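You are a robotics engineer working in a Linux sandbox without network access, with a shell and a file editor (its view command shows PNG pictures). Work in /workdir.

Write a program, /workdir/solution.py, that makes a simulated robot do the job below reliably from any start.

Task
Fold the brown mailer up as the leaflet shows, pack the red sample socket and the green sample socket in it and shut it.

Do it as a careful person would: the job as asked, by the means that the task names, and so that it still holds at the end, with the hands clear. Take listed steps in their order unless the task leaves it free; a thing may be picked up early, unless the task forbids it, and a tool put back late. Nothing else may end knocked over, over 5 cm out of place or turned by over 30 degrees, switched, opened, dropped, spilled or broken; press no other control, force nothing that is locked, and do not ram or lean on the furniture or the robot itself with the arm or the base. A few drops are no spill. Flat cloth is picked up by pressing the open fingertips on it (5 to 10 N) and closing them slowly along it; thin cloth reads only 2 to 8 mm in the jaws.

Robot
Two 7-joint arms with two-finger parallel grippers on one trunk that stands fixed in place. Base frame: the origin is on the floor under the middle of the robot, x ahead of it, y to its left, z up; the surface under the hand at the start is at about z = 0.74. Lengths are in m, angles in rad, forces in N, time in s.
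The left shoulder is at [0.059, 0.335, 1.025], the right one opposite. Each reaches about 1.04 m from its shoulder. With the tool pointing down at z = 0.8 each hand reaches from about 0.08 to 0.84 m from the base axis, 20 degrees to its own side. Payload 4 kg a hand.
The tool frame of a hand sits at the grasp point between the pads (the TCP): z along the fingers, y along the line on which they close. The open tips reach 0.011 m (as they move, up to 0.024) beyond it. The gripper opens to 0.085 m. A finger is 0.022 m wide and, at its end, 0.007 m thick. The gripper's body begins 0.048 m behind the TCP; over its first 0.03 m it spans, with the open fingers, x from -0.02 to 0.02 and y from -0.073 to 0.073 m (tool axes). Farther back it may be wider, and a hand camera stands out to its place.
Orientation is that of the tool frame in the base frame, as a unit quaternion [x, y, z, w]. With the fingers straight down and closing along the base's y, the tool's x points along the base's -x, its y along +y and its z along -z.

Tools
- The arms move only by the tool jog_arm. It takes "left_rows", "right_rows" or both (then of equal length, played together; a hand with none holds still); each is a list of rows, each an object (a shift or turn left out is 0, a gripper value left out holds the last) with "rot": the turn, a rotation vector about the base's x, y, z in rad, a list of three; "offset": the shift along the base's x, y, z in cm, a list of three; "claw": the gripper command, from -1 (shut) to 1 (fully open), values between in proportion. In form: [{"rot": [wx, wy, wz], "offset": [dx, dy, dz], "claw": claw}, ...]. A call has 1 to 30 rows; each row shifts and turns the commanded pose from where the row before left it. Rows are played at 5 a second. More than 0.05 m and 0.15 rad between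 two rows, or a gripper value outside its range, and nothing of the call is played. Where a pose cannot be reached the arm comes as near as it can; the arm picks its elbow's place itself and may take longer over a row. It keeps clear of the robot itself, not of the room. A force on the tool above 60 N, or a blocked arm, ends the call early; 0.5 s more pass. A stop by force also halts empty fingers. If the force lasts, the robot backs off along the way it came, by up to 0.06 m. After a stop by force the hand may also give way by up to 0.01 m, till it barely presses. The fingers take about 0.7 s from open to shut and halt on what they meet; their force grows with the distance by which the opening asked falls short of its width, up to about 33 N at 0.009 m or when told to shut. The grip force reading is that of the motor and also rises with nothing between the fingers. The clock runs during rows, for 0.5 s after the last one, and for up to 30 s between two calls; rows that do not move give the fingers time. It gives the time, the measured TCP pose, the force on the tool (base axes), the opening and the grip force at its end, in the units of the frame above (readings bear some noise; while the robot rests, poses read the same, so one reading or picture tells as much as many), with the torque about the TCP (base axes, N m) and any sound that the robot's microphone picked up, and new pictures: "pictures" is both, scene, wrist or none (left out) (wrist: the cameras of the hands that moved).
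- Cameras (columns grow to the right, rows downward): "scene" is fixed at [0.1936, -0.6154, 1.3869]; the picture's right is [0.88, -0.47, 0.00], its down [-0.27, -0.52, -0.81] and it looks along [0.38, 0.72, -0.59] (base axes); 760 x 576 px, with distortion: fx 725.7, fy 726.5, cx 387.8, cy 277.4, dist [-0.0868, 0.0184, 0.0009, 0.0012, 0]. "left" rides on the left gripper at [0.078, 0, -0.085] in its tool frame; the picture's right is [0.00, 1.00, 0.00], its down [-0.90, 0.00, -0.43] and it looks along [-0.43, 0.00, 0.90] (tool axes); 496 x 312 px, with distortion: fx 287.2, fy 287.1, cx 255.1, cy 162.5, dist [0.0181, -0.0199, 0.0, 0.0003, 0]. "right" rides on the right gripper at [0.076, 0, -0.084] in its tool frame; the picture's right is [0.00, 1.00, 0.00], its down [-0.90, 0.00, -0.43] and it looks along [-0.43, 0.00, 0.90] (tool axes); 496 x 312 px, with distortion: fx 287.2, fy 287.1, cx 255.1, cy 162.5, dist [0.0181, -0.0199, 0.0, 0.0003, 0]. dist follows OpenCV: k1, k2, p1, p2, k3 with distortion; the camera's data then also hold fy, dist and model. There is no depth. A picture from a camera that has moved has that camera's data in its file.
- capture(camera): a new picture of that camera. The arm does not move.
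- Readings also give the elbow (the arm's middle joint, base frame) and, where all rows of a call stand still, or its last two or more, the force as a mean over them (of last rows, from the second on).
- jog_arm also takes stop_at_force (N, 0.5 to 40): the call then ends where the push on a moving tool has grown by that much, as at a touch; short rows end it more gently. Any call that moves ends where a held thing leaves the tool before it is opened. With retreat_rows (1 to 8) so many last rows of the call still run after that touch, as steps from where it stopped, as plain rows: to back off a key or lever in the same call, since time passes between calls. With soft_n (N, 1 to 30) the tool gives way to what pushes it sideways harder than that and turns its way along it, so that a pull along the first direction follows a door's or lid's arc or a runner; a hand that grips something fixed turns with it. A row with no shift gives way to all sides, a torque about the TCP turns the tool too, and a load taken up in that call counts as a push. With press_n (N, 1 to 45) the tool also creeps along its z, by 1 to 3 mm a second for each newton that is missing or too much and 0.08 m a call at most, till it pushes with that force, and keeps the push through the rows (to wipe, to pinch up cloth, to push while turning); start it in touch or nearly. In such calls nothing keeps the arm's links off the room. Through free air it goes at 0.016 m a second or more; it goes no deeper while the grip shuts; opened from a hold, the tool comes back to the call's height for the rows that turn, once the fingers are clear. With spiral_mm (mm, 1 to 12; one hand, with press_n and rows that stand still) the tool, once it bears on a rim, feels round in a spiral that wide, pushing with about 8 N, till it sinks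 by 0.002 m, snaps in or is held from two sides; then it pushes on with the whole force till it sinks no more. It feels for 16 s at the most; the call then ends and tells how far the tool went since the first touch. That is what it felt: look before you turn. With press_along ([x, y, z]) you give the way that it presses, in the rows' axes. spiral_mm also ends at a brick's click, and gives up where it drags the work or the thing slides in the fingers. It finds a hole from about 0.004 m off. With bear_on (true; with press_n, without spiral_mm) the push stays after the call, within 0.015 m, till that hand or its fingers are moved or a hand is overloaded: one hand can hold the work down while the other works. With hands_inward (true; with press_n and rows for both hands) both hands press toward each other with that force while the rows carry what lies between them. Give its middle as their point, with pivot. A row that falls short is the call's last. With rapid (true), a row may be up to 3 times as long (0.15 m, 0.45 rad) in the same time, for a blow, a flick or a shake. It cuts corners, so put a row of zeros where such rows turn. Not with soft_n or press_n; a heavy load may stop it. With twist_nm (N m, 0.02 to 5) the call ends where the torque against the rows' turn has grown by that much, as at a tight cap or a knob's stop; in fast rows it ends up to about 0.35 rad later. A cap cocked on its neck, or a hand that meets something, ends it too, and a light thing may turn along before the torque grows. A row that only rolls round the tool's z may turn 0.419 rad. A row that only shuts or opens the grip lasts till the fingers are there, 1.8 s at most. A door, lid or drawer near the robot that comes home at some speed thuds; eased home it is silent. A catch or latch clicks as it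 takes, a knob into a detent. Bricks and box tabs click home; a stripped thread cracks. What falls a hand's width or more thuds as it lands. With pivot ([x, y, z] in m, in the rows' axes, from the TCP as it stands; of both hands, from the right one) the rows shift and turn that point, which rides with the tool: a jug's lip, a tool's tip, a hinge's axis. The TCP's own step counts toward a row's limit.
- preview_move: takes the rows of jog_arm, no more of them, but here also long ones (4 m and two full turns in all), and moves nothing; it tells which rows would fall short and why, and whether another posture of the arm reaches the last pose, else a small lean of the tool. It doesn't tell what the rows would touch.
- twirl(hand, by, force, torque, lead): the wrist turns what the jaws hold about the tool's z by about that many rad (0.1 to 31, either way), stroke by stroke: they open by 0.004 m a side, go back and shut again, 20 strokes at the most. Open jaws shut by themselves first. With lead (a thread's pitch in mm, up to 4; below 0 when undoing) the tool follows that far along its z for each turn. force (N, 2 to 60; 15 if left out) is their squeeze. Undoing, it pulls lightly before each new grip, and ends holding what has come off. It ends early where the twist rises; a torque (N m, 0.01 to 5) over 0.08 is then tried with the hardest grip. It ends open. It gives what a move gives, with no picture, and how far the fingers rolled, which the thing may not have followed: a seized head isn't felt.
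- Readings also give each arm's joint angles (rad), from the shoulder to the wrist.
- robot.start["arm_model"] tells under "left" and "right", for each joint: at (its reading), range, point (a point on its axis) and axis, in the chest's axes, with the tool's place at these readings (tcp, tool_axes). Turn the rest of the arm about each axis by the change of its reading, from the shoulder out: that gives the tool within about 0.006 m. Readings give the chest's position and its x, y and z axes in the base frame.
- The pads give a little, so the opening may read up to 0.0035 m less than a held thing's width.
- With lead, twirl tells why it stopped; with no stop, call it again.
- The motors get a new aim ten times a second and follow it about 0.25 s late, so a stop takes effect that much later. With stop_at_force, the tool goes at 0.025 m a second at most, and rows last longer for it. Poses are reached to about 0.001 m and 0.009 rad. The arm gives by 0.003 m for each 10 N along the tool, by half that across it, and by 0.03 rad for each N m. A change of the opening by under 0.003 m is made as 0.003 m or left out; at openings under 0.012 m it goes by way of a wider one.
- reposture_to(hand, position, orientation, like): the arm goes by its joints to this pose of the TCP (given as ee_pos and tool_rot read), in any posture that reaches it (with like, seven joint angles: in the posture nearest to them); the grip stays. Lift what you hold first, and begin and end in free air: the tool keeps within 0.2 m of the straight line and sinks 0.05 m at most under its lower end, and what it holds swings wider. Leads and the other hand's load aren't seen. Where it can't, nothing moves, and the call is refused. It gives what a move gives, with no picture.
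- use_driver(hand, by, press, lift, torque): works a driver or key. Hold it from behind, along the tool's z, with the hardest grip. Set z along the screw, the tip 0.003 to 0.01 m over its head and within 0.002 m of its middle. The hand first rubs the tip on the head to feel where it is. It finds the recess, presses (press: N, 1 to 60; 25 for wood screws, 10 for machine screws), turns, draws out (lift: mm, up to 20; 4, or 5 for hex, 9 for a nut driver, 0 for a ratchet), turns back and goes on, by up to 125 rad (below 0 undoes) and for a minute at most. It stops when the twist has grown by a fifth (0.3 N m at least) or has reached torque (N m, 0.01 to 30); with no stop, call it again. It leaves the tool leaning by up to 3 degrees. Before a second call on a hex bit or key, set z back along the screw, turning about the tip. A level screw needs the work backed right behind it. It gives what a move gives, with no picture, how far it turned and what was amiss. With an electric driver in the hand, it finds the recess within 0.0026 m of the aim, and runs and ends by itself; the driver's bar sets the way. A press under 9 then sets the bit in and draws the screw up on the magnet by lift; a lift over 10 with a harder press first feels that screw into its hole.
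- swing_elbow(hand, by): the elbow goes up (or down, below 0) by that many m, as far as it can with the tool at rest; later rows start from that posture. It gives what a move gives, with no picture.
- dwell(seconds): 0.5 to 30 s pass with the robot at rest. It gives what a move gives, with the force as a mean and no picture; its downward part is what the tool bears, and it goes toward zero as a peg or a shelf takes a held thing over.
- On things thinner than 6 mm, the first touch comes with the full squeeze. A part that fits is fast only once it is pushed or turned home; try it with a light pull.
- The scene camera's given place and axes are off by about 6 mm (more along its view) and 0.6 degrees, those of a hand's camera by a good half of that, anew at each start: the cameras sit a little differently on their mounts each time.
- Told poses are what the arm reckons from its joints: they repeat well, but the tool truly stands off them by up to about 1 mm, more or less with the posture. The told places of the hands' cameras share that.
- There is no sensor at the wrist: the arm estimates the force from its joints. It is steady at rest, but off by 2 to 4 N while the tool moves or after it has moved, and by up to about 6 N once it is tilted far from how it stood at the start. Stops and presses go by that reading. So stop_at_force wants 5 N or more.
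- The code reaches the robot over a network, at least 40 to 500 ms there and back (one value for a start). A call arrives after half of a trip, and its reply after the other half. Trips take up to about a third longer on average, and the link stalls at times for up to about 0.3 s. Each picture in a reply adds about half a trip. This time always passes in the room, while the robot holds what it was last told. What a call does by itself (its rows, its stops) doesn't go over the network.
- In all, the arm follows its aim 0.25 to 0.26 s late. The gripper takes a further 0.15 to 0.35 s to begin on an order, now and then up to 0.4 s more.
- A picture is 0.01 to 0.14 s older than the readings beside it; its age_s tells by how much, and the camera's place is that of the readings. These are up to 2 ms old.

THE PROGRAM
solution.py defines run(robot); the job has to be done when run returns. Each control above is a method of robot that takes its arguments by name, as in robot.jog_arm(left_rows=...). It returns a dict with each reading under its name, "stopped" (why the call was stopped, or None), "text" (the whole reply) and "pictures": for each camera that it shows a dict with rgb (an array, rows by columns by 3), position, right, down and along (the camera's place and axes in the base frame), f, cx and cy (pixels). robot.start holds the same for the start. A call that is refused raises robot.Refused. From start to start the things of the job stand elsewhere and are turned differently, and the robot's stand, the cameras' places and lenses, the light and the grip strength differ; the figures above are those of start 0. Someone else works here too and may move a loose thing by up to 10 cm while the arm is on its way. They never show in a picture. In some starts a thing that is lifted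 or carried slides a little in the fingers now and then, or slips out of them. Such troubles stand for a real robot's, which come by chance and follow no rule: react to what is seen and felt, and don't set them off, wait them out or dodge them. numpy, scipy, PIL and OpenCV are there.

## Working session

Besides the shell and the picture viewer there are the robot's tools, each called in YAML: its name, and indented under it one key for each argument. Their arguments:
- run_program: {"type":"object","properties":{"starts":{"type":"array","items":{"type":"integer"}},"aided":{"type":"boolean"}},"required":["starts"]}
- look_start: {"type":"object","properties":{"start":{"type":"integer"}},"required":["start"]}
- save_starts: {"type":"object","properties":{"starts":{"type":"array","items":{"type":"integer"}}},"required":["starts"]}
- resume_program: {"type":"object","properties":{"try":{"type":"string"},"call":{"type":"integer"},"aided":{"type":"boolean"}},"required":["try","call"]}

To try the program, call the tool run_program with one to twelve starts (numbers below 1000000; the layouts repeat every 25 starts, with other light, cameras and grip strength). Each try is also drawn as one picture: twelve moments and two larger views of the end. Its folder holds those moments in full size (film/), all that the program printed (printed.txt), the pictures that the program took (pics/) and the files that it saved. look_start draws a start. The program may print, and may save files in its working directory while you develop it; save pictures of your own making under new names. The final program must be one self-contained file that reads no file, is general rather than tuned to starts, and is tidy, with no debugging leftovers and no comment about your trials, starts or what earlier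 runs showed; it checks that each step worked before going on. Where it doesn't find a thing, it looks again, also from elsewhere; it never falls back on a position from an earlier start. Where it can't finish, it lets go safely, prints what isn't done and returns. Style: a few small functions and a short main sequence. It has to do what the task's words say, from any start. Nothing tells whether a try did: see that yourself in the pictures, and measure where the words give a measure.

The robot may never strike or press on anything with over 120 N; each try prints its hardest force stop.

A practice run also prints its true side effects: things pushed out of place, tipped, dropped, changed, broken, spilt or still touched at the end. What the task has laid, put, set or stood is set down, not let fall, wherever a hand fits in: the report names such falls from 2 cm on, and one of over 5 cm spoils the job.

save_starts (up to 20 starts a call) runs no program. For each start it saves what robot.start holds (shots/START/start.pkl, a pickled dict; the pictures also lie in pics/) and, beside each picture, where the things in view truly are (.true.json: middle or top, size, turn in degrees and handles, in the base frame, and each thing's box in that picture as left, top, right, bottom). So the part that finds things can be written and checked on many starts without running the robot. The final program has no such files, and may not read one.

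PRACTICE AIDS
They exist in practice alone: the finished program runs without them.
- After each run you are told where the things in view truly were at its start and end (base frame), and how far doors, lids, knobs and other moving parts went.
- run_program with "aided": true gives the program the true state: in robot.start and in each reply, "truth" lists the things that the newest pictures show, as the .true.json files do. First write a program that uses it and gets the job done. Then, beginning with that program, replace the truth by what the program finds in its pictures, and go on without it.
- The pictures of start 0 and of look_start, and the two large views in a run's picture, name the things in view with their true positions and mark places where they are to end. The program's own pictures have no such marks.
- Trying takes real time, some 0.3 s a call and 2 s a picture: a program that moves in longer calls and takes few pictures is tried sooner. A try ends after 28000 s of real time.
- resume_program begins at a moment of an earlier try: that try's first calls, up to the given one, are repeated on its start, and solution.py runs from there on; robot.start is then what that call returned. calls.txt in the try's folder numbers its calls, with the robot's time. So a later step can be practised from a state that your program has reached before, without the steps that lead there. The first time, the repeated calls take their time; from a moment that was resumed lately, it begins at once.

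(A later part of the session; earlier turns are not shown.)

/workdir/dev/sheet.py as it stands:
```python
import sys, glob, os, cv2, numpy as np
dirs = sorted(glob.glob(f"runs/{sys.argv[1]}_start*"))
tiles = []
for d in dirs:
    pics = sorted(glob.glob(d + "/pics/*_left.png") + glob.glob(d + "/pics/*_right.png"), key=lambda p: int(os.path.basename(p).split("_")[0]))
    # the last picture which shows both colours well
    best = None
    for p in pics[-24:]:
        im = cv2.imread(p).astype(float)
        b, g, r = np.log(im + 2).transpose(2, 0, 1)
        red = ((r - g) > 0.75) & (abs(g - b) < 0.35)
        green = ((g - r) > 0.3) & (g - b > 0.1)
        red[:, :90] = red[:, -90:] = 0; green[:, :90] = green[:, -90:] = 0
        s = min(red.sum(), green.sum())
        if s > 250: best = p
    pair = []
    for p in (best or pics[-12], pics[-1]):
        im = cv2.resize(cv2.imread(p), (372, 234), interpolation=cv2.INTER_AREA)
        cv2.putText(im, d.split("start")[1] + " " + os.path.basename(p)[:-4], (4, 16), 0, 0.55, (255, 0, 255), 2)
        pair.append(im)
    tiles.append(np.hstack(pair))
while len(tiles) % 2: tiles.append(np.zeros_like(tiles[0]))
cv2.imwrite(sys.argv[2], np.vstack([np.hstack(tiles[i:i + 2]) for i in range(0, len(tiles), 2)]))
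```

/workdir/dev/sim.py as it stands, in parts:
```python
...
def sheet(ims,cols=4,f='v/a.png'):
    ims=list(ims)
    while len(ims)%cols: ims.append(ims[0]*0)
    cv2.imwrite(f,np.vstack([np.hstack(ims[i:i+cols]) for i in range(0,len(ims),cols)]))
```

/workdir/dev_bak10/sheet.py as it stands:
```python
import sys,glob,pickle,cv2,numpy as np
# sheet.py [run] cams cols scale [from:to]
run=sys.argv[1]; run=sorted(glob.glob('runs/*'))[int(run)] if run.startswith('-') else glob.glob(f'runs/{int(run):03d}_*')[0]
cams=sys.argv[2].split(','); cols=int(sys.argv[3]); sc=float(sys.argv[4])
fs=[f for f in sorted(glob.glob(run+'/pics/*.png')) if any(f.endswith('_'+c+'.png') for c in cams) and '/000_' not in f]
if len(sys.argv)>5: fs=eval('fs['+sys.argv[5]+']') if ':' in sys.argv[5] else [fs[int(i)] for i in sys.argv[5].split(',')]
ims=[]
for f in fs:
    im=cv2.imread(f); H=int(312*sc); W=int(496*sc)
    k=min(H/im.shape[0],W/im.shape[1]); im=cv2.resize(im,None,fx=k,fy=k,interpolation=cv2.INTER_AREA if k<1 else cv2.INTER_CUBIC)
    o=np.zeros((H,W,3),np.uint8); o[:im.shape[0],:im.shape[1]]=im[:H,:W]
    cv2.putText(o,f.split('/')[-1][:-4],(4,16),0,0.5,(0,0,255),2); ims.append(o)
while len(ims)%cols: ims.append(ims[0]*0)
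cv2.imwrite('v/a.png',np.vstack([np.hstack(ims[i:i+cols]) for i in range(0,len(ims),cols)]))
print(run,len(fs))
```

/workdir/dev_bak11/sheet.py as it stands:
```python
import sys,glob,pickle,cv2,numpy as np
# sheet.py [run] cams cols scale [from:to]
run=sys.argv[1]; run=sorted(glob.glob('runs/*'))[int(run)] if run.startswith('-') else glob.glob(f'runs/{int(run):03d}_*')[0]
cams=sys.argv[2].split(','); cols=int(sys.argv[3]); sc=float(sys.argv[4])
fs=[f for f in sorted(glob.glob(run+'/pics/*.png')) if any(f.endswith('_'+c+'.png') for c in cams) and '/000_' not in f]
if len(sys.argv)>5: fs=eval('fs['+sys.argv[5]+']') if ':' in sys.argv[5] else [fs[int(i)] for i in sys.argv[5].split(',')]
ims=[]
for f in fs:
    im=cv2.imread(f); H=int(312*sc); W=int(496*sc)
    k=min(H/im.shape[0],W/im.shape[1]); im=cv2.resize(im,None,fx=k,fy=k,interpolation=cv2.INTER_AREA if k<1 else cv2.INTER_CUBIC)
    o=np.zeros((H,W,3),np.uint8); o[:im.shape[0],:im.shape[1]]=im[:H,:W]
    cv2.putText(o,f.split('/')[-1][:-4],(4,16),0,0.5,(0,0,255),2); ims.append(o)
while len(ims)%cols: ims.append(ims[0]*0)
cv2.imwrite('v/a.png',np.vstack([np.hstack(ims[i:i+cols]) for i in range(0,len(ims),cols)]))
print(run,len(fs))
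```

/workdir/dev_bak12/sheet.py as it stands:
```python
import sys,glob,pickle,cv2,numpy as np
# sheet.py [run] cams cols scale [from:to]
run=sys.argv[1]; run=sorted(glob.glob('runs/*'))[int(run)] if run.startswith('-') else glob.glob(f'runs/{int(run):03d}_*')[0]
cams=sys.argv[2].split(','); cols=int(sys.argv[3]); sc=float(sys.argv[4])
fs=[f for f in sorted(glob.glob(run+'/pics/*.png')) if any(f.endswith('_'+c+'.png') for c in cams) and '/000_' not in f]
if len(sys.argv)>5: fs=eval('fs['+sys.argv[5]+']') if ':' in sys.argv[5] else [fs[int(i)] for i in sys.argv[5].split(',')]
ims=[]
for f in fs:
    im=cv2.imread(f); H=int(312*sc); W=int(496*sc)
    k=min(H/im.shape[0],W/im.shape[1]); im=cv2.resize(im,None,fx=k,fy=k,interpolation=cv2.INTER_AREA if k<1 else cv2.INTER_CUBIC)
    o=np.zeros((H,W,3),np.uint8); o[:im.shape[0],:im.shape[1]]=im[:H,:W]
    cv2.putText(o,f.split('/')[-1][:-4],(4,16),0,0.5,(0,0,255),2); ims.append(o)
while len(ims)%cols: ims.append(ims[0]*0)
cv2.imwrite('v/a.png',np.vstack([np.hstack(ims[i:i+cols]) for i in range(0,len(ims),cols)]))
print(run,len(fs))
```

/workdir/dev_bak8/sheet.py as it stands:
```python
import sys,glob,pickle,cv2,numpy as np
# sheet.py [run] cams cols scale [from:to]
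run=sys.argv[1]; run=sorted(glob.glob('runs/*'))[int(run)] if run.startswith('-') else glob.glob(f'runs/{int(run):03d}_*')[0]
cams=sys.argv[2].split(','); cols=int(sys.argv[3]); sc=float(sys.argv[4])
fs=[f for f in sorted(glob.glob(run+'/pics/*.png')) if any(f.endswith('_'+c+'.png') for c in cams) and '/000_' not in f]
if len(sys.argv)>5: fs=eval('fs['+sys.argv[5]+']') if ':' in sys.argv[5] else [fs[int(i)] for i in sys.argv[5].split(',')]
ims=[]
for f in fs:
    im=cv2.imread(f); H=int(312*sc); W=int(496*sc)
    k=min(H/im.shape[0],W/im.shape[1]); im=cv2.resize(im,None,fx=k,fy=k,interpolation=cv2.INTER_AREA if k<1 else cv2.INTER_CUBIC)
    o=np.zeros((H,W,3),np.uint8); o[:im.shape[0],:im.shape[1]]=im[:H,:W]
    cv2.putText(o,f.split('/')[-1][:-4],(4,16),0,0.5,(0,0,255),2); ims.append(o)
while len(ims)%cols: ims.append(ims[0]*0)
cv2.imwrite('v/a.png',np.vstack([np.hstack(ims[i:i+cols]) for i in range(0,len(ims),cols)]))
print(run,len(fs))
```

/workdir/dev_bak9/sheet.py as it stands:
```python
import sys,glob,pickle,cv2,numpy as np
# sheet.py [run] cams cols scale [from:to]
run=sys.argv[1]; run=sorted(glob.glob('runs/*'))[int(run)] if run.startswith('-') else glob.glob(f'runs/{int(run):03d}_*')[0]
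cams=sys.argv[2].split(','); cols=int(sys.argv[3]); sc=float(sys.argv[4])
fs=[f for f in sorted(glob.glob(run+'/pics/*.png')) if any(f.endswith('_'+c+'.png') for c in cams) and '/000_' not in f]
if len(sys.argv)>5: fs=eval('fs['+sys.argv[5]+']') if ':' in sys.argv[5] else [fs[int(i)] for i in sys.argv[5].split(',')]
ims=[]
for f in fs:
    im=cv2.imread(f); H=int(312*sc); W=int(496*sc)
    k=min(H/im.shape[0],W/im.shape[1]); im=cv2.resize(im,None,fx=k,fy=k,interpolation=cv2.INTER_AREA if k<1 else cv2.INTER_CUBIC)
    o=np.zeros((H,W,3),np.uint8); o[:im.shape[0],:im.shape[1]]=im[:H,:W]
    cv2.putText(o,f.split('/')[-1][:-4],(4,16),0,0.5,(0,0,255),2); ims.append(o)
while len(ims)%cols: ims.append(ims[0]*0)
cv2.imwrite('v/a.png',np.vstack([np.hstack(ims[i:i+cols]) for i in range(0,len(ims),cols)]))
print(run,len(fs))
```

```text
truly, parts that move: brown mailer left inner wall turns from 90 (shut) to 0 (open) degrees: 0 at the start, 0 to 109.8 on the way, 87.6 at the end; brown mailer left wall top turns from 90 (shut) to 0 (open) degrees: 0 at the start, -0.6 to 95.9 on the way, 91.8 at the end; brown mailer left outer wall turns from 90 (shut) to 0 (open) degrees: -0 at the start, -0 to 90.4 on the way, 89.6 at the end; brown mailer left back ear turns from 90 (shut) to 0 (open) degrees: 0 at the start, -30.5 to 145.6 on the way, 89.5 at the end; brown mailer left front ear turns from 90 (shut) to 0 (open) degrees: -0 at the start, -27.9 to 144.4 on the way, 89.5 at the end; socket lid turns from 0 (shut) to 115 (open) degrees: -0 at the start, -0 to -0 on the way, -0 at the end; brown mailer right back ear turns from 90 (shut) to 0 (open) degrees: 0 at the start, -30.5 to 146.7 on the way, 89.5 at the end; brown mailer right lid wing turns from 90 (shut) to 0 (open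) degrees: 0 at the start, -1.3 to 169.4 on the way, 94.4 at the end
The mailer is folded, packed and shut.

start 315: the program ran to its end; ended at 842 s after 390 calls; force stops 0; side effects: none; picture: runs/069_start315/film.png
truly, at the start (base frame, m): brown mailer middle [0.436, 0.019, 0.741], turned -105.0 degrees; red sample socket middle [0.616, 0.261, 0.768], turned -70.0 degrees; brown mailer inside top [0.44, 0.018, 0.743], turned -105.0 degrees; green sample socket middle [0.563, -0.257, 0.768], turned 87.0 degrees; socket lid middle [0.62, 0.262, 0.794], turned to -0.0 degrees (shut 0.0, open 115.0); brown mailer left inner wall middle [0.49, 0.215, 0.741], turned to 0.0 degrees (shut 90.0, open 0.0); brown mailer left wall top middle [0.48, 0.179, 0.741], turned to 0.0 degrees (shut 90.0, open 0.0); brown mailer left outer wall middle [0.47, 0.142, 0.741], turned to -0.0 degrees (shut 90.0, open 0.0); yellow plug middle [0.494, 0.342, 0.746], turned 90.0 degrees; green plug middle [0.442, 0.342, 0.746], turned 90.0 degrees; brown mailer left front ear middle [0.382, 0.152, 0.741], turned to -0.0 degrees (shut 90.0, open 0.0); red plug middle [0.39, 0.342, 0.746], turned 90.0 degrees; brown mailer left back ear middle [0.55, 0.106, 0.741], turned to 0.0 degrees (shut 90.0, open 0.0); blue plug middle [0.338, 0.342, 0.746], turned 90.0 degrees; socket lid middle [0.559, -0.257, 0.794], turned to -0.0 degrees (shut 0.0, open 115.0); brown mailer left lid wing middle [0.633, 0.076, 0.741], turned to 0.0 degrees (shut 90.0, open 0.0)
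truly, at the end (base frame, m): brown mailer right wall top middle [0.435, -0.075, 0.811], turned to 89.8 degrees (shut 90.0, open 0.0); brown mailer left wall top middle [0.449, 0.105, 0.81], turned to 90.4 degrees (shut 90.0, open 0.0); brown mailer right lid wing middle [0.438, -0.066, 0.783], turned to 93.2 degrees (shut 90.0, open 0.0); brown mailer left lid wing middle [0.45, 0.094, 0.783], turned to 96.1 degrees (shut 90.0, open 0.0); brown mailer right outer wall middle [0.435, -0.079, 0.776], turned to 89.6 degrees (shut 90.0, open 0.0); brown mailer left outer wall middle [0.449, 0.108, 0.776], turned to 89.6 degrees (shut 90.0, open 0.0); brown mailer right inner wall middle [0.435, -0.071, 0.777], turned to 89.6 degrees (shut 90.0, open 0.0); brown mailer left inner wall middle [0.449, 0.101, 0.777], turned to 89.0 degrees (shut 90.0, open 0.0); brown mailer lid middle [0.442, 0.015, 0.808], turned to 91.4 degrees (shut 90.0, open 0.0); brown mailer front wall middle [0.388, 0.019, 0.776], turned to 89.3 degrees (shut 90.0, open 0.0); brown mailer tuck flap middle [0.391, 0.019, 0.775], turned to 88.2 degrees (shut 90.0, open 0.0); brown mailer back wall middle [0.495, 0.011, 0.776], turned to 91.1 degrees (shut 90.0, open 0.0); green plug middle [0.442, 0.342, 0.746], turned 90.0 degrees; yellow plug middle [0.494, 0.342, 0.746], turned 90.0 degrees; red plug middle [0.39, 0.342, 0.746], turned 90.0 degrees; blue plug middle [0.338, 0.342, 0.746], turned 90.0 degrees
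truly, parts that move: socket lid turns from 0 (shut) to 115 (open) degrees: -0 at the start, -0 to -0 on the way, -0 at the end; brown mailer left inner wall turns from 90 (shut) to 0 (open) degrees: 0 at the start, 0 to 109.2 on the way, 89 at the end; brown mailer left wall top turns from 90 (shut) to 0 (open) degrees: 0 at the start, -0.8 to 97 on the way, 90.4 at the end; brown mailer left outer wall turns from 90 (shut) to 0 (open) degrees: -0 at the start, -0 to 90.4 on the way, 89.6 at the end; brown mailer left front ear turns from 90 (shut) to 0 (open) degrees: -0 at the start, -27.9 to 145.8 on the way, 89.5 at the end; brown mailer left back ear turns from 90 (shut) to 0 (open) degrees: 0 at the start, -28.5 to 145.6 on the way, 89.5 at the end; socket lid turns from 0 (shut) to 115 (open) degrees: -0 at the start, -0 to -0 on the way, -0 at the end; brown mailer left lid wing turns from 90 (shut) to 0 (open) degrees: 0 at the start, -0.4 to 172 on the way, 96.1 at the end
The mailer is folded, packed and shut.

start 316: the program ran to its end; ended at 791 s after 341 calls; force stops 0; side effects: none; picture: runs/069_start316/film.png
truly, at the start (base frame, m): brown mailer middle [0.449, -0.038, 0.741], turned -94.0 degrees; red sample socket middle [0.595, 0.258, 0.768], turned 153.0 degrees; brown mailer inside top [0.453, -0.038, 0.743], turned -94.0 degrees; green sample socket middle [0.601, -0.26, 0.768], turned 128.0 degrees; socket lid middle [0.597, -0.263, 0.794], turned to -0.0 degrees (shut 0.0, open 115.0); brown mailer right back ear middle [0.529, -0.157, 0.741], turned to 0.0 degrees (shut 90.0, open 0.0); brown mailer right wall top middle [0.438, -0.203, 0.741], turned to 0.0 degrees (shut 90.0, open 0.0); brown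 mailer right outer wall middle [0.441, -0.165, 0.741], turned to -0.0 degrees (shut 90.0, open 0.0); brown mailer right inner wall middle [0.436, -0.24, 0.741], turned to 0.0 degrees (shut 90.0, open 0.0); socket lid middle [0.593, 0.255, 0.794], turned to -0.0 degrees (shut 0.0, open 115.0); brown mailer right lid wing middle [0.617, -0.157, 0.741], turned to 0.0 degrees (shut 90.0, open 0.0); caged glass middle [0.563, -0.395, 0.794], turned 0.0 degrees; brown mailer back wall middle [0.538, -0.044, 0.741], turned to -0.0 degrees (shut 90.0, open 0.0); brown mailer right front ear middle [0.355, -0.145, 0.741], turned to -0.0 degrees (shut 90.0, open 0.0); brown mailer left inner wall middle [0.463, 0.165, 0.741], turned to 0.0 degrees (shut 90.0, open 0.0); brown mailer left wall top middle [0.461, 0.128, 0.741], turned to 0.0 degrees (shut 90.0, open 0.0)
truly, at the end (base frame, m): brown mailer left wall top middle [0.465, 0.052, 0.81], turned to 92.0 degrees (shut 90.0, open 0.0); brown mailer right wall top middle [0.441, -0.127, 0.81], turned to 91.1 degrees (shut 90.0, open 0.0); brown mailer left lid wing middle [0.465, 0.043, 0.783], turned to 92.5 degrees (shut 90.0, open 0.0); brown mailer right lid wing middle [0.444, -0.117, 0.783], turned to 93.3 degrees (shut 90.0, open 0.0); brown mailer left outer wall middle [0.465, 0.056, 0.776], turned to 89.6 degrees (shut 90.0, open 0.0); brown mailer right outer wall middle [0.44, -0.13, 0.776], turned to 89.6 degrees (shut 90.0, open 0.0); brown mailer left inner wall middle [0.464, 0.048, 0.776], turned to 87.4 degrees (shut 90.0, open 0.0); brown mailer right inner wall middle [0.441, -0.123, 0.776], turned to 88.3 degrees (shut 90.0, open 0.0); brown mailer lid middle [0.453, -0.037, 0.808], turned to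 91.4 degrees (shut 90.0, open 0.0); brown mailer front wall middle [0.399, -0.03, 0.776], turned to 89.3 degrees (shut 90.0, open 0.0); brown mailer tuck flap middle [0.402, -0.03, 0.775], turned to 88.2 degrees (shut 90.0, open 0.0); brown mailer back wall middle [0.506, -0.044, 0.776], turned to 91.1 degrees (shut 90.0, open 0.0); thumb nut middle [0.413, -0.375, 0.747], turned -90.0 degrees; caged glass middle [0.563, -0.395, 0.794], turned 0.0 degrees; red plug middle [0.44, 0.342, 0.746], turned 90.0 degrees; green plug middle [0.492, 0.342, 0.746], turned 90.0 degrees
truly, parts that move: socket lid turns from 0 (shut) to 115 (open) degrees: -0 at the start, -0 to -0 on the way, -0 at the end; brown mailer right back ear turns from 90 (shut) to 0 (open) degrees: 0 at the start, -28.3 to 147.8 on the way, 89.5 at the end; brown mailer right wall top turns from 90 (shut) to 0 (open) degrees: 0 at the start, -0.1 to 98.5 on the way, 91.1 at the end; brown mailer right outer wall turns from 90 (shut) to 0 (open) degrees: -0 at the start, -0.1 to 90.4 on the way, 89.6 at the end; brown mailer right inner wall turns from 90 (shut) to 0 (open) degrees: 0 at the start, 0 to 108.7 on the way, 88.3 at the end; socket lid turns from 0 (shut) to 115 (open) degrees: -0 at the start, -0 to -0 on the way, -0 at the end; brown mailer right lid wing turns from 90 (shut) to 0 (open) degrees: 0 at the start, -1.2 to 169.3 on the way, 93.3 at the end; brown mailer back wall turns from 90 (shut) to 0 (open) degrees: -0 at the start, -0 to 148.5 on the way, 91.1 at the end
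The mailer is folded, packed and shut.

start 317: the program ran to its end; ended at 873 s after 382 calls; force stops 0; side effects: none; picture: runs/069_start317/film.png
truly, at the start (base frame, m): brown mailer middle [0.404, -0.044, 0.741], turned -100.0 degrees; red sample socket middle [0.587, 0.258, 0.768], turned 97.0 degrees; brown mailer inside top [0.408, -0.045, 0.743], turned -100.0 degrees; green sample socket middle [0.66, -0.262, 0.768], turned 135.0 degrees; socket lid middle [0.583, 0.258, 0.794], turned to -0.0 degrees (shut 0.0, open 115.0); brown mailer left inner wall middle [0.439, 0.156, 0.741], turned to 0.0 degrees (shut 90.0, open 0.0); caged glass middle [0.513, -0.395, 0.794], turned 0.0 degrees; brown mailer left wall top middle [0.433, 0.119, 0.741], turned to 0.0 degrees (shut 90.0, open 0.0); yellow plug middle [0.494, 0.342, 0.746], turned 90.0 degrees; green plug middle [0.442, 0.342, 0.746], turned 90.0 degrees; socket lid middle [0.658, -0.265, 0.794], turned to -0.0 degrees (shut 0.0, open 115.0); brown mailer left outer wall middle [0.426, 0.082, 0.741], turned to -0.0 degrees (shut 90.0, open 0.0); brown mailer left back ear middle [0.509, 0.053, 0.741], turned to 0.0 degrees (shut 90.0, open 0.0); brown mailer right back ear middle [0.47, -0.171, 0.741], turned to 0.0 degrees (shut 90.0, open 0.0); brown mailer right inner wall middle [0.369, -0.244, 0.741], turned to 0.0 degrees (shut 90.0, open 0.0); brown mailer right wall top middle [0.375, -0.207, 0.741], turned to 0.0 degrees (shut 90.0, open 0.0)
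truly, at the end (base frame, m): brown mailer left wall top middle [0.42, 0.047, 0.811], turned to 90.3 degrees (shut 90.0, open 0.0); brown mailer right wall top middle [0.419, -0.134, 0.811], turned to 90.0 degrees (shut 90.0, open 0.0); brown mailer left lid wing middle [0.422, 0.037, 0.783], turned to 94.2 degrees (shut 90.0, open 0.0); brown mailer right lid wing middle [0.42, -0.124, 0.783], turned to 94.0 degrees (shut 90.0, open 0.0); brown mailer left outer wall middle [0.42, 0.05, 0.776], turned to 89.6 degrees (shut 90.0, open 0.0); brown mailer right outer wall middle [0.419, -0.137, 0.776], turned to 89.6 degrees (shut 90.0, open 0.0); brown mailer left inner wall middle [0.42, 0.043, 0.777], turned to 89.1 degrees (shut 90.0, open 0.0); brown mailer right inner wall middle [0.419, -0.13, 0.777], turned to 89.4 degrees (shut 90.0, open 0.0); brown mailer lid middle [0.42, -0.043, 0.808], turned to 91.4 degrees (shut 90.0, open 0.0); brown mailer front wall middle [0.365, -0.043, 0.776], turned to 89.3 degrees (shut 90.0, open 0.0); brown mailer tuck flap middle [0.368, -0.043, 0.775], turned to 88.2 degrees (shut 90.0, open 0.0); brown mailer back wall middle [0.473, -0.044, 0.776], turned to 91.1 degrees (shut 90.0, open 0.0); caged glass middle [0.513, -0.395, 0.794], turned 0.0 degrees; thumb nut middle [0.363, -0.375, 0.747], turned -90.0 degrees; red plug middle [0.39, 0.342, 0.746], turned 90.0 degrees; green plug middle [0.442, 0.342, 0.746], turned 90.0 degrees
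truly, parts that move: socket lid turns from 0 (shut) to 115 (open) degrees: -0 at the start, -0 to -0 on the way, -0 at the end; brown mailer left inner wall turns from 90 (shut) to 0 (open) degrees: 0 at the start, 0 to 109.5 on the way, 89.1 at the end; brown mailer left wall top turns from 90 (shut) to 0 (open) degrees: 0 at the start, -0.7 to 97.6 on the way, 90.3 at the end; socket lid turns from 0 (shut) to 115 (open) degrees: -0 at the start, -0 to -0 on the way, -0 at the end; brown mailer left outer wall turns from 90 (shut) to 0 (open) degrees: -0 at the start, -0 to 90.4 on the way, 89.6 at the end; brown mailer left back ear turns from 90 (shut) to 0 (open) degrees: 0 at the start, -27.9 to 145.4 on the way, 89.5 at the end; brown mailer right back ear turns from 90 (shut) to 0 (open) degrees: 0 at the start, -27.9 to 146.4 on the way, 89.5 at the end; brown mailer right inner wall turns from 90 (shut) to 0 (open) degrees: 0 at the start, -0.1 to 109.2 on the way, 89.4 at the end
The mailer is folded, packed and shut.

start 318: the program ran to its end; ended at 790 s after 317 calls; force stops 0; side effects: none; picture: runs/069_start318/film.png
truly, at the start (base frame, m): brown mailer middle [0.303, 0.088, 0.741], turned -101.0 degrees; red sample socket middle [0.468, 0.349, 0.768], turned 77.0 degrees; green sample socket middle [0.575, -0.112, 0.768], turned -12.0 degrees; caged glass middle [0.413, -0.245, 0.794], turned 0.0 degrees; lantern leaflet middle [0.677, -0.41, 0.873], turned -90.0 degrees; socket lid middle [0.464, 0.35, 0.794], turned to -0.0 degrees (shut 0.0, open 115.0); socket lid middle [0.576, -0.108, 0.794], turned to -0.0 degrees (shut 0.0, open 115.0); new bulb middle [0.263, -0.385, 0.781], turned -90.0 degrees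; blackened bulb middle [0.263, -0.445, 0.781], turned -90.0 degrees; thumb nut middle [0.263, -0.285, 0.747], turned -90.0 degrees; bulb holder middle [0.263, -0.415, 0.75], turned -90.0 degrees; yellow plug middle [0.394, 0.492, 0.746], turned 90.0 degrees; thumb nut middle [0.263, -0.225, 0.747], turned -90.0 degrees; scrap tray middle [0.378, -0.58, 0.757], turned -90.0 degrees; green plug middle [0.342, 0.492, 0.746], turned 90.0 degrees; brown mailer right lid wing middle [0.453, -0.052, 0.741], turned to 0.0 degrees (shut 90.0, open 0.0)
truly, at the end (base frame, m): brown mailer middle [0.348, 0.09, 0.741], turned -86.0 degrees; red sample socket middle [0.468, 0.349, 0.768], turned 77.0 degrees; brown mailer inside top [0.352, 0.09, 0.743], turned -86.0 degrees; green sample socket middle [0.575, -0.112, 0.768], turned -12.0 degrees; brown mailer right lid wing middle [0.412, -0.013, 0.863], turned to -0.4 degrees (shut 90.0, open 0.0); brown mailer tuck flap middle [0.408, 0.094, 0.946], turned to 1.0 degrees (shut 90.0, open 0.0); brown mailer right wall top middle [0.354, 0.0, 0.811], turned to 89.7 degrees (shut 90.0, open 0.0); brown mailer lid middle [0.405, 0.094, 0.863], turned to -1.7 degrees (shut 90.0, open 0.0); brown mailer right outer wall middle [0.355, -0.003, 0.776], turned to 89.6 degrees (shut 90.0, open 0.0); brown mailer right inner wall middle [0.354, 0.004, 0.777], turned to 89.7 degrees (shut 90.0, open 0.0); brown mailer left lid wing middle [0.398, 0.201, 0.863], turned to -0.1 degrees (shut 90.0, open 0.0); brown mailer front wall middle [0.294, 0.087, 0.776], turned to 89.3 degrees (shut 90.0, open 0.0); brown mailer back wall middle [0.403, 0.094, 0.776], turned to 89.4 degrees (shut 90.0, open 0.0); caged glass middle [0.413, -0.245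, 0.794], turned 0.0 degrees; socket lid middle [0.576, -0.108, 0.794], turned to -0.0 degrees (shut 0.0, open 115.0); brown mailer left wall top middle [0.342, 0.18, 0.81], turned to 93.0 degrees (shut 90.0, open 0.0)
truly, parts that move: socket lid turns from 0 (shut) to 115 (open) degrees: -0 at the start, -0 to -0 on the way, -0 at the end; socket lid turns from 0 (shut) to 115 (open) degrees: -0 at the start, -0 to -0 on the way, -0 at the end; brown mailer right lid wing turns from 90 (shut) to 0 (open) degrees: 0 at the start, -1.1 to 0.1 on the way, -0.4 at the end; brown mailer left back ear turns from 90 (shut) to 0 (open) degrees: 0 at the start, -28.5 to 146.7 on the way, 89.5 at the end; brown mailer left lid wing turns from 90 (shut) to 0 (open) degrees: 0 at the start, -0.1 to 8.6 on the way, -0.1 at the end; brown mailer left wall top turns from 90 (shut) to 0 (open) degrees: 0 at the start, 0 to 96.2 on the way, 93 at the end; brown mailer left inner wall turns from 90 (shut) to 0 (open) degrees: 0 at the start, 0 to 109.5 on the way, 86.4 at the end; brown mailer left outer wall turns from 90 (shut) to 0 (open) degrees: -0 at the start, -0.1 to 90.4 on the way, 89.6 at the end
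Stopped: a hand cannot reach its place. Not done: packing the sockets, shutting the lid.

start 319: the program ran to its end; ended at 829 s after 358 calls; force stops 0; side effects: none; picture: runs/069_start319/film.png
truly, at the start (base frame, m): brown mailer middle [0.415, 0.022, 0.741], turned -86.0 degrees; red sample socket middle [0.652, 0.168, 0.768], turned 165.0 degrees; brown mailer inside top [0.419, 0.022, 0.743], turned -86.0 degrees; green sample socket middle [0.539, -0.296, 0.768], turned 4.0 degrees; socket lid middle [0.539, -0.292, 0.794], turned to -0.0 degrees (shut 0.0, open 115.0); caged glass middle [0.513, -0.395, 0.794], turned 0.0 degrees; brown mailer right inner wall middle [0.428, -0.181, 0.741], turned to 0.0 degrees (shut 90.0, open 0.0); socket lid middle [0.651, 0.164, 0.794], turned to -0.0 degrees (shut 0.0, open 115.0); yellow plug middle [0.494, 0.342, 0.746], turned 90.0 degrees; brown mailer left inner wall middle [0.402, 0.224, 0.741], turned to 0.0 degrees (shut 90.0, open 0.0); brown mailer right wall top middle [0.426, -0.144, 0.741], turned to 0.0 degrees (shut 90.0, open 0.0); green plug middle [0.442, 0.342, 0.746], turned 90.0 degrees; brown mailer left wall top middle [0.404, 0.187, 0.741], turned to 0.0 degrees (shut 90.0, open 0.0); brown mailer left back ear middle [0.494, 0.141, 0.741], turned to 0.0 degrees (shut 90.0, open 0.0); brown mailer left outer wall middle [0.407, 0.15, 0.741], turned to -0.0 degrees (shut 90.0, open 0.0); brown mailer right outer wall middle [0.423, -0.106, 0.741], turned to -0.0 degrees (shut 90.0, open 0.0)
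truly, at the end (base frame, m): brown mailer left wall top middle [0.437, 0.112, 0.81], turned to 92.0 degrees (shut 90.0, open 0.0); brown mailer right wall top middle [0.443, -0.068, 0.811], turned to 86.1 degrees (shut 90.0, open 0.0); brown mailer left lid wing middle [0.439, 0.102, 0.783], turned to 94.8 degrees (shut 90.0, open 0.0); brown mailer right lid wing middle [0.445, -0.058, 0.783], turned to 93.2 degrees (shut 90.0, open 0.0); brown mailer left outer wall middle [0.437, 0.116, 0.776], turned to 89.6 degrees (shut 90.0, open 0.0); brown mailer left inner wall middle [0.437, 0.109, 0.776], turned to 87.4 degrees (shut 90.0, open 0.0); brown mailer right outer wall middle [0.444, -0.071, 0.776], turned to 89.6 degrees (shut 90.0, open 0.0); brown mailer right inner wall middle [0.443, -0.064, 0.777], turned to 93.3 degrees (shut 90.0, open 0.0); brown mailer lid middle [0.441, 0.022, 0.808], turned to 91.4 degrees (shut 90.0, open 0.0); brown mailer front wall middle [0.386, 0.02, 0.776], turned to 89.3 degrees (shut 90.0, open 0.0); brown mailer tuck flap middle [0.389, 0.021, 0.775], turned to 88.2 degrees (shut 90.0, open 0.0); brown mailer back wall middle [0.494, 0.024, 0.776], turned to 91.1 degrees (shut 90.0, open 0.0); green plug middle [0.442, 0.342, 0.746], turned 90.0 degrees; red plug middle [0.39, 0.342, 0.746], turned 90.0 degrees; yellow plug middle [0.494, 0.342, 0.746], turned 90.0 degrees; blue plug middle [0.338, 0.342, 0.746], turned 90.0 degrees
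truly, parts that move: socket lid turns from 0 (shut) to 115 (open) degrees: -0 at the start, -0 to -0 on the way, -0 at the end; brown mailer right inner wall turns from 90 (shut) to 0 (open) degrees: 0 at the start, 0 to 109.9 on the way, 93.3 at the end; socket lid turns from 0 (shut) to 115 (open) degrees: -0 at the start, -0 to -0 on the way, -0 at the end; brown mailer left inner wall turns from 90 (shut) to 0 (open) degrees: 0 at the start, 0 to 110.9 on the way, 87.4 at the end; brown mailer right wall top turns from 90 (shut) to 0 (open) degrees: 0 at the start, 0 to 98 on the way, 86.1 at the end; brown mailer left wall top turns from 90 (shut) to 0 (open) degrees: 0 at the start, -0.8 to 97.7 on the way, 92 at the end; brown mailer left back ear turns from 90 (shut) to 0 (open) degrees: 0 at the start, -28.2 to 148 on the way, 89.5 at the end; brown mailer left outer wall turns from 90 (shut) to 0 (open) degrees: -0 at the start, -0.1 to 90.4 on the way, 89.6 at the end
The mailer is folded, packed and shut.

start 320: the program ran to its end; ended at 958 s after 402 calls; force stops 1, the hardest at 60 N; side effects: none; picture: runs/069_start320/film.png
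truly, at the start (base frame, m): brown mailer middle [0.399, 0.031, 0.741], turned -90.0 degrees; red sample socket middle [0.626, 0.312, 0.768], turned 120.0 degrees; brown mailer inside top [0.403, 0.031, 0.743], turned -90.0 degrees; green sample socket middle [0.564, -0.223, 0.768], turned 171.0 degrees; socket lid middle [0.622, 0.31, 0.794], turned to -0.0 degrees (shut 0.0, open 115.0); brown mailer left inner wall middle [0.398, 0.234, 0.741], turned to 0.0 degrees (shut 90.0, open 0.0); brown mailer left wall top middle [0.398, 0.197, 0.741], turned to 0.0 degrees (shut 90.0, open 0.0); brown mailer left back ear middle [0.486, 0.145, 0.741], turned to 0.0 degrees (shut 90.0, open 0.0); brown mailer left outer wall middle [0.398, 0.159, 0.741], turned to -0.0 degrees (shut 90.0, open 0.0); yellow plug middle [0.494, 0.392, 0.746], turned 90.0 degrees; socket lid middle [0.563, -0.227, 0.794], turned to -0.0 degrees (shut 0.0, open 115.0); green plug middle [0.442, 0.392, 0.746], turned 90.0 degrees; brown mailer left lid wing middle [0.574, 0.139, 0.741], turned to 0.0 degrees (shut 90.0, open 0.0); red plug middle [0.39, 0.392, 0.746], turned 90.0 degrees; brown mailer right wall top middle [0.4, -0.135, 0.741], turned to 0.0 degrees (shut 90.0, open 0.0); brown mailer right inner wall middle [0.4, -0.172, 0.741], turned to 0.0 degrees (shut 90.0, open 0.0)
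truly, at the end (base frame, m): brown mailer right wall top middle [0.437, -0.057, 0.811], turned to 90.0 degrees (shut 90.0, open 0.0); brown mailer left wall top middle [0.427, 0.123, 0.811], turned to 90.1 degrees (shut 90.0, open 0.0); brown mailer right lid wing middle [0.438, -0.047, 0.783], turned to 94.2 degrees (shut 90.0, open 0.0); brown mailer left lid wing middle [0.429, 0.113, 0.783], turned to 94.2 degrees (shut 90.0, open 0.0); brown mailer right outer wall middle [0.437, -0.061, 0.776], turned to 89.6 degrees (shut 90.0, open 0.0); brown mailer left outer wall middle [0.427, 0.126, 0.776], turned to 89.6 degrees (shut 90.0, open 0.0); brown mailer right inner wall middle [0.437, -0.053, 0.777], turned to 89.4 degrees (shut 90.0, open 0.0); brown mailer left inner wall middle [0.427, 0.119, 0.777], turned to 89.3 degrees (shut 90.0, open 0.0); brown mailer lid middle [0.432, 0.033, 0.808], turned to 91.4 degrees (shut 90.0, open 0.0); brown mailer front wall middle [0.378, 0.03, 0.776], turned to 89.3 degrees (shut 90.0, open 0.0); brown mailer tuck flap middle [0.381, 0.03, 0.775], turned to 88.2 degrees (shut 90.0, open 0.0); brown mailer back wall middle [0.485, 0.036, 0.776], turned to 91.1 degrees (shut 90.0, open 0.0); caged glass middle [0.513, -0.345, 0.794], turned 0.0 degrees; red plug middle [0.39, 0.392, 0.746], turned 90.0 degrees; green plug middle [0.442, 0.392, 0.746], turned 90.0 degrees; blue plug middle [0.338, 0.392, 0.746], turned 90.0 degrees
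truly, parts that move: socket lid turns from 0 (shut) to 115 (open) degrees: -0 at the start, -0 to -0 on the way, -0 at the end; brown mailer left inner wall turns from 90 (shut) to 0 (open) degrees: 0 at the start, 0 to 109.2 on the way, 89.3 at the end; brown mailer left wall top turns from 90 (shut) to 0 (open) degrees: 0 at the start, -0.1 to 95.8 on the way, 90.1 at the end; brown mailer left back ear turns from 90 (shut) to 0 (open) degrees: 0 at the start, -27.8 to 146.2 on the way, 89.5 at the end; brown mailer left outer wall turns from 90 (shut) to 0 (open) degrees: -0 at the start, -0.1 to 90.4 on the way, 89.6 at the end; socket lid turns from 0 (shut) to 115 (open) degrees: -0 at the start, -0 to -0 on the way, -0 at the end; brown mailer left lid wing turns from 90 (shut) to 0 (open) degrees: 0 at the start, -0.2 to 169.6 on the way, 94.2 at the end; brown mailer right wall top turns from 90 (shut) to 0 (open) degrees: 0 at the start, -0.7 to 98.1 on the way, 90 at the end
A step broke off: stopped in row 9 (left hand): the force on the tool passed its limit at 60 N (the readings are from after the stop); the commanded pose is now the measured one
The mailer is folded, packed and shut.

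start 321: the program ran to its end; ended at 878 s after 372 calls; force stops 0; side effects: none; picture: runs/069_start321/film.png
truly, at the start (base frame, m): brown mailer middle [0.488, -0.019, 0.741], turned -76.0 degrees; red sample socket middle [0.749, 0.281, 0.768], turned 14.0 degrees; brown mailer inside top [0.492, -0.018, 0.743], turned -76.0 degrees; green sample socket middle [0.67, -0.219, 0.768], turned -78.0 degrees; brown mailer right wall top middle [0.527, -0.18, 0.741], turned to 0.0 degrees (shut 90.0, open 0.0); brown mailer right inner wall middle [0.536, -0.216, 0.741], turned to 0.0 degrees (shut 90.0, open 0.0); brown mailer right outer wall middle [0.518, -0.143, 0.741], turned to -0.0 degrees (shut 90.0, open 0.0); socket lid middle [0.674, -0.218, 0.794], turned to -0.0 degrees (shut 0.0, open 115.0); brown mailer right front ear middle [0.431, -0.15, 0.741], turned to -0.0 degrees (shut 90.0, open 0.0); caged glass middle [0.563, -0.345, 0.794], turned 0.0 degrees; brown mailer right back ear middle [0.6, -0.109, 0.741], turned to 0.0 degrees (shut 90.0, open 0.0); thumb nut middle [0.413, -0.325, 0.747], turned -90.0 degrees; brown mailer front wall middle [0.402, -0.04, 0.741], turned to 0.0 degrees (shut 90.0, open 0.0); brown mailer back wall middle [0.574, 0.002, 0.741], turned to -0.0 degrees (shut 90.0, open 0.0); brown mailer right lid wing middle [0.684, -0.081, 0.741], turned to 0.0 degrees (shut 90.0, open 0.0); thumb nut middle [0.413, -0.385, 0.747], turned -90.0 degrees
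truly, at the end (base frame, m): brown mailer right wall top middle [0.512, -0.103, 0.811], turned to 86.6 degrees (shut 90.0, open 0.0); brown mailer left wall top middle [0.485, 0.076, 0.811], turned to 87.7 degrees (shut 90.0, open 0.0); brown mailer left lid wing middle [0.488, 0.066, 0.783], turned to 92.9 degrees (shut 90.0, open 0.0); brown mailer right lid wing middle [0.512, -0.093, 0.783], turned to 93.7 degrees (shut 90.0, open 0.0); brown mailer right outer wall middle [0.512, -0.106, 0.776], turned to 89.6 degrees (shut 90.0, open 0.0); brown mailer left outer wall middle [0.485, 0.079, 0.776], turned to 89.6 degrees (shut 90.0, open 0.0); brown mailer right inner wall middle [0.511, -0.099, 0.777], turned to 92.8 degrees (shut 90.0, open 0.0); brown mailer left inner wall middle [0.486, 0.072, 0.777], turned to 91.7 degrees (shut 90.0, open 0.0); brown mailer lid middle [0.499, -0.014, 0.808], turned to 91.4 degrees (shut 90.0, open 0.0); brown mailer front wall middle [0.445, -0.022, 0.776], turned to 89.3 degrees (shut 90.0, open 0.0); brown mailer tuck flap middle [0.448, -0.021, 0.775], turned to 88.2 degrees (shut 90.0, open 0.0); brown mailer back wall middle [0.551, -0.006, 0.776], turned to 91.1 degrees (shut 90.0, open 0.0); caged glass middle [0.563, -0.345, 0.794], turned 0.0 degrees; thumb nut middle [0.413, -0.325, 0.747], turned -90.0 degrees; thumb nut middle [0.413, -0.385, 0.747], turned -90.0 degrees; red plug middle [0.44, 0.392, 0.746], turned 90.0 degrees
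truly, parts that move: brown mailer right wall top turns from 90 (shut) to 0 (open) degrees: 0 at the start, -0.7 to 98.2 on the way, 86.6 at the end; brown mailer right inner wall turns from 90 (shut) to 0 (open) degrees: 0 at the start, 0 to 110.4 on the way, 92.8 at the end; brown mailer right outer wall turns from 90 (shut) to 0 (open) degrees: -0 at the start, -0 to 90.3 on the way, 89.6 at the end; socket lid turns from 0 (shut) to 115 (open) degrees: -0 at the start, -0 to -0 on the way, -0 at the end; brown mailer right front ear turns from 90 (shut) to 0 (open) degrees: -0 at the start, -27.9 to 143.7 on the way, 89.5 at the end; brown mailer right back ear turns from 90 (shut) to 0 (open) degrees: 0 at the start, -27.2 to 147.8 on the way, 89.5 at the end; brown mailer front wall turns from 90 (shut) to 0 (open) degrees: 0 at the start, 0 to 147.1 on the way, 89.3 at the end; brown mailer back wall turns from 90 (shut) to 0 (open) degrees: -0 at the start, -0 to 147.7 on the way, 91.1 at the end
A step broke off: stopped in row 9 (left hand): the held thing left the tool; the commanded pose is now the measured one
The mailer is folded, packed and shut.

start 322: the program ran to its end; ended at 835 s after 362 calls; force stops 0; side effects: none; picture: runs/069_start322/film.png
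truly, at the start (base frame, m): brown mailer middle [0.336, 0.031, 0.741], turned -106.0 degrees; red sample socket middle [0.576, 0.287, 0.768], turned 108.0 degrees; brown mailer inside top [0.34, 0.03, 0.743], turned -106.0 degrees; green sample socket middle [0.57, -0.227, 0.768], turned 159.0 degrees; socket lid middle [0.568, -0.231, 0.794], turned to -0.0 degrees (shut 0.0, open 115.0); brown mailer right lid wing middle [0.474, -0.122, 0.741], turned to 0.0 degrees (shut 90.0, open 0.0); brown mailer tuck flap middle [0.584, -0.042, 0.741], turned to -0.0 degrees (shut 90.0, open 0.0); brown mailer lid middle [0.505, -0.019, 0.741], turned to -0.0 degrees (shut 90.0, open 0.0); socket lid middle [0.572, 0.286, 0.794], turned to -0.0 degrees (shut 0.0, open 115.0); brown mailer right back ear middle [0.388, -0.103, 0.741], turned to 0.0 degrees (shut 90.0, open 0.0); brown mailer back wall middle [0.421, 0.006, 0.741], turned to -0.0 degrees (shut 90.0, open 0.0); caged glass middle [0.413, -0.345, 0.794], turned 0.0 degrees; brown mailer left lid wing middle [0.535, 0.084, 0.741], turned to 0.0 degrees (shut 90.0, open 0.0); brown mailer left inner wall middle [0.394, 0.226, 0.741], turned to 0.0 degrees (shut 90.0, open 0.0); brown mailer right outer wall middle [0.3, -0.092, 0.741], turned to -0.0 degrees (shut 90.0, open 0.0); brown mailer left wall top middle [0.383, 0.19, 0.741], turned to 0.0 degrees (shut 90.0, open 0.0)
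truly, at the end (base frame, m): brown mailer right wall top middle [0.413, -0.061, 0.811], turned to 89.3 degrees (shut 90.0, open 0.0); brown mailer left wall top middle [0.417, 0.12, 0.81], turned to 92.1 degrees (shut 90.0, open 0.0); brown mailer right lid wing middle [0.415, -0.051, 0.783], turned to 94.8 degrees (shut 90.0, open 0.0); brown mailer left lid wing middle [0.419, 0.11, 0.783], turned to 93.3 degrees (shut 90.0, open 0.0); brown mailer right outer wall middle [0.413, -0.064, 0.776], turned to 89.6 degrees (shut 90.0, open 0.0); brown mailer left outer wall middle [0.418, 0.123, 0.776], turned to 89.6 degrees (shut 90.0, open 0.0); brown mailer right inner wall middle [0.413, -0.057, 0.777], turned to 90.1 degrees (shut 90.0, open 0.0); brown mailer left inner wall middle [0.417, 0.116, 0.776], turned to 87.3 degrees (shut 90.0, open 0.0); brown mailer lid middle [0.416, 0.029, 0.808], turned to 91.4 degrees (shut 90.0, open 0.0); brown mailer front wall middle [0.361, 0.031, 0.776], turned to 89.3 degrees (shut 90.0, open 0.0); brown mailer tuck flap middle [0.364, 0.031, 0.775], turned to 88.2 degrees (shut 90.0, open 0.0); brown mailer back wall middle [0.469, 0.028, 0.776], turned to 91.1 degrees (shut 90.0, open 0.0); caged glass middle [0.413, -0.345, 0.794], turned 0.0 degrees; yellow plug middle [0.394, 0.392, 0.746], turned 90.0 degrees; green plug middle [0.342, 0.392, 0.746], turned 90.0 degrees; red plug middle [0.29, 0.392, 0.746], turned 90.0 degrees
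truly, parts that move: socket lid turns from 0 (shut) to 115 (open) degrees: -0 at the start, -0 to -0 on the way, -0 at the end; brown mailer right lid wing turns from 90 (shut) to 0 (open) degrees: 0 at the start, -1.1 to 171.4 on the way, 94.8 at the end; brown mailer tuck flap turns from 90 (shut) to 0 (open) degrees: -0 at the start, -0 to 117.7 on the way, 88.2 at the end; brown mailer lid turns from 90 (shut) to 0 (open) degrees: -0 at the start, -14.9 to 91.4 on the way, 91.4 at the end; socket lid turns from 0 (shut) to 115 (open) degrees: -0 at the start, -0 to -0 on the way, -0 at the end; brown mailer right back ear turns from 90 (shut) to 0 (open) degrees: 0 at the start, -27.8 to 147.1 on the way, 89.5 at the end; brown mailer back wall turns from 90 (shut) to 0 (open) degrees: -0 at the start, -0 to 148.4 on the way, 91.1 at the end; brown mailer left lid wing turns from 90 (shut) to 0 (open) degrees: 0 at the start, -0.4 to 168.8 on the way, 93.3 at the end
The mailer is folded, packed and shut.

start 323: the program ran to its end; ended at 824 s after 352 calls; force stops 0; side effects: none; picture: runs/069_start323/film.png
truly, at the start (base frame, m): brown mailer middle [0.493, -0.079, 0.741], turned -75.0 degrees; red sample socket middle [0.642, 0.229, 0.768], turned 16.0 degrees; brown mailer inside top [0.497, -0.078, 0.743], turned -75.0 degrees; green sample socket middle [0.714, -0.227, 0.768], turned -117.0 degrees; socket lid middle [0.641, 0.233, 0.794], turned to -0.0 degrees (shut 0.0, open 115.0); blackened bulb middle [0.413, -0.595, 0.781], turned -90.0 degrees; brown mailer left inner wall middle [0.439, 0.117, 0.741], turned to 0.0 degrees (shut 90.0, open 0.0); new bulb middle [0.413, -0.535, 0.781], turned -90.0 degrees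; brown mailer left wall top middle [0.449, 0.081, 0.741], turned to 0.0 degrees (shut 90.0, open 0.0); brown mailer left back ear middle [0.547, 0.054, 0.741], turned to 0.0 degrees (shut 90.0, open 0.0); brown mailer left outer wall middle [0.459, 0.044, 0.741], turned to -0.0 degrees (shut 90.0, open 0.0); brown mailer left lid wing middle [0.633, 0.071, 0.741], turned to 0.0 degrees (shut 90.0, open 0.0); bulb holder middle [0.413, -0.565, 0.75], turned -90.0 degrees; scrap tray middle [0.528, -0.73, 0.757], turned -90.0 degrees; yellow plug middle [0.544, 0.342, 0.746], turned 90.0 degrees; green plug middle [0.492, 0.342, 0.746], turned 90.0 degrees
truly, at the end (base frame, m): brown mailer right wall top middle [0.513, -0.164, 0.811], turned to 89.8 degrees (shut 90.0, open 0.0); brown mailer left wall top middle [0.502, 0.016, 0.811], turned to 85.4 degrees (shut 90.0, open 0.0); brown mailer right lid wing middle [0.514, -0.155, 0.783], turned to 92.9 degrees (shut 90.0, open 0.0); brown mailer left lid wing middle [0.504, 0.006, 0.783], turned to 94.6 degrees (shut 90.0, open 0.0); brown mailer right outer wall middle [0.513, -0.168, 0.776], turned to 89.6 degrees (shut 90.0, open 0.0); brown mailer left outer wall middle [0.502, 0.019, 0.776], turned to 89.6 degrees (shut 90.0, open 0.0); brown mailer right inner wall middle [0.512, -0.161, 0.777], turned to 89.6 degrees (shut 90.0, open 0.0); brown mailer left inner wall middle [0.502, 0.012, 0.777], turned to 94.0 degrees (shut 90.0, open 0.0); brown mailer lid middle [0.507, -0.074, 0.808], turned to 91.4 degrees (shut 90.0, open 0.0); brown mailer front wall middle [0.453, -0.078, 0.776], turned to 89.3 degrees (shut 90.0, open 0.0); brown mailer tuck flap middle [0.456, -0.077, 0.775], turned to 88.2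 degrees (shut 90.0, open 0.0); caged glass middle [0.563, -0.395, 0.794], turned 0.0 degrees; brown mailer back wall middle [0.56, -0.071, 0.776], turned to 91.1 degrees (shut 90.0, open 0.0); thumb nut middle [0.413, -0.375, 0.747], turned -90.0 degrees; thumb nut middle [0.413, -0.435, 0.747], turned -90.0 degrees; green plug middle [0.492, 0.342, 0.746], turned 90.0 degrees
truly, parts that move: socket lid turns from 0 (shut) to 115 (open) degrees: -0 at the start, -0 to -0 on the way, -0 at the end; brown mailer left inner wall turns from 90 (shut) to 0 (open) degrees: 0 at the start, 0 to 109.9 on the way, 94 at the end; brown mailer left wall top turns from 90 (shut) to 0 (open) degrees: 0 at the start, -1.1 to 94.1 on the way, 85.4 at the end; brown mailer left back ear turns from 90 (shut) to 0 (open) degrees: 0 at the start, -27.6 to 145.6 on the way, 89.5 at the end; brown mailer left outer wall turns from 90 (shut) to 0 (open) degrees: -0 at the start, -0 to 90.4 on the way, 89.6 at the end; brown mailer left lid wing turns from 90 (shut) to 0 (open) degrees: 0 at the start, 0 to 172 on the way, 94.6 at the end; brown mailer left front ear turns from 90 (shut) to 0 (open) degrees: -0 at the start, -27.9 to 143.4 on the way, 89.5 at the end; brown mailer back wall turns from 90 (shut) to 0 (open) degrees: -0 at the start, -0 to 147.9 on the way, 91.1 at the end
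The mailer is folded, packed and shut.
```

```bash
cd /workdir
tail -40 runs/069_start318/calls.txt | cut -c1-260; echo; grep -n -i "stopped\|limit" runs/069_start320/calls.txt | cut -c1-260; grep -n -i "stopped\|limit" runs/069_start321/calls.txt | cut -c1-260
```

```text
278 703.1 s jog_arm
279 711.1 s reposture_to
280 712.7 s jog_arm
281 719.3 s jog_arm
282 720.5 s jog_arm
283 722.1 s jog_arm
284 724.0 s jog_arm
285 725.8 s jog_arm
286 729.8 s jog_arm
287 732.3 s jog_arm
288 734.9 s dwell
289 737.3 s jog_arm
290 739.1 s jog_arm
291 740.3 s jog_arm
292 741.2 s jog_arm
293 742.4 s jog_arm
294 744.0 s jog_arm
295 746.6 s dwell
296 748.2 s jog_arm
297 750.0 s jog_arm
298 750.8 s jog_arm
299 752.0 s jog_arm
300 753.8 s jog_arm
301 755.9 s dwell
302 757.0 s jog_arm
303 758.4 s jog_arm
304 760.0 s jog_arm
305 764.9 s jog_arm
306 764.9 s capture
307 765.1 s capture
308 770.9 s jog_arm
309 771.0 s capture
310 771.1 s capture
311 778.4 s jog_arm
312 778.5 s capture
313 778.6 s capture
314 780.4 s jog_arm
315 781.7 s jog_arm
316 788.4 s reposture_to
317 790.2 s jog_arm
```

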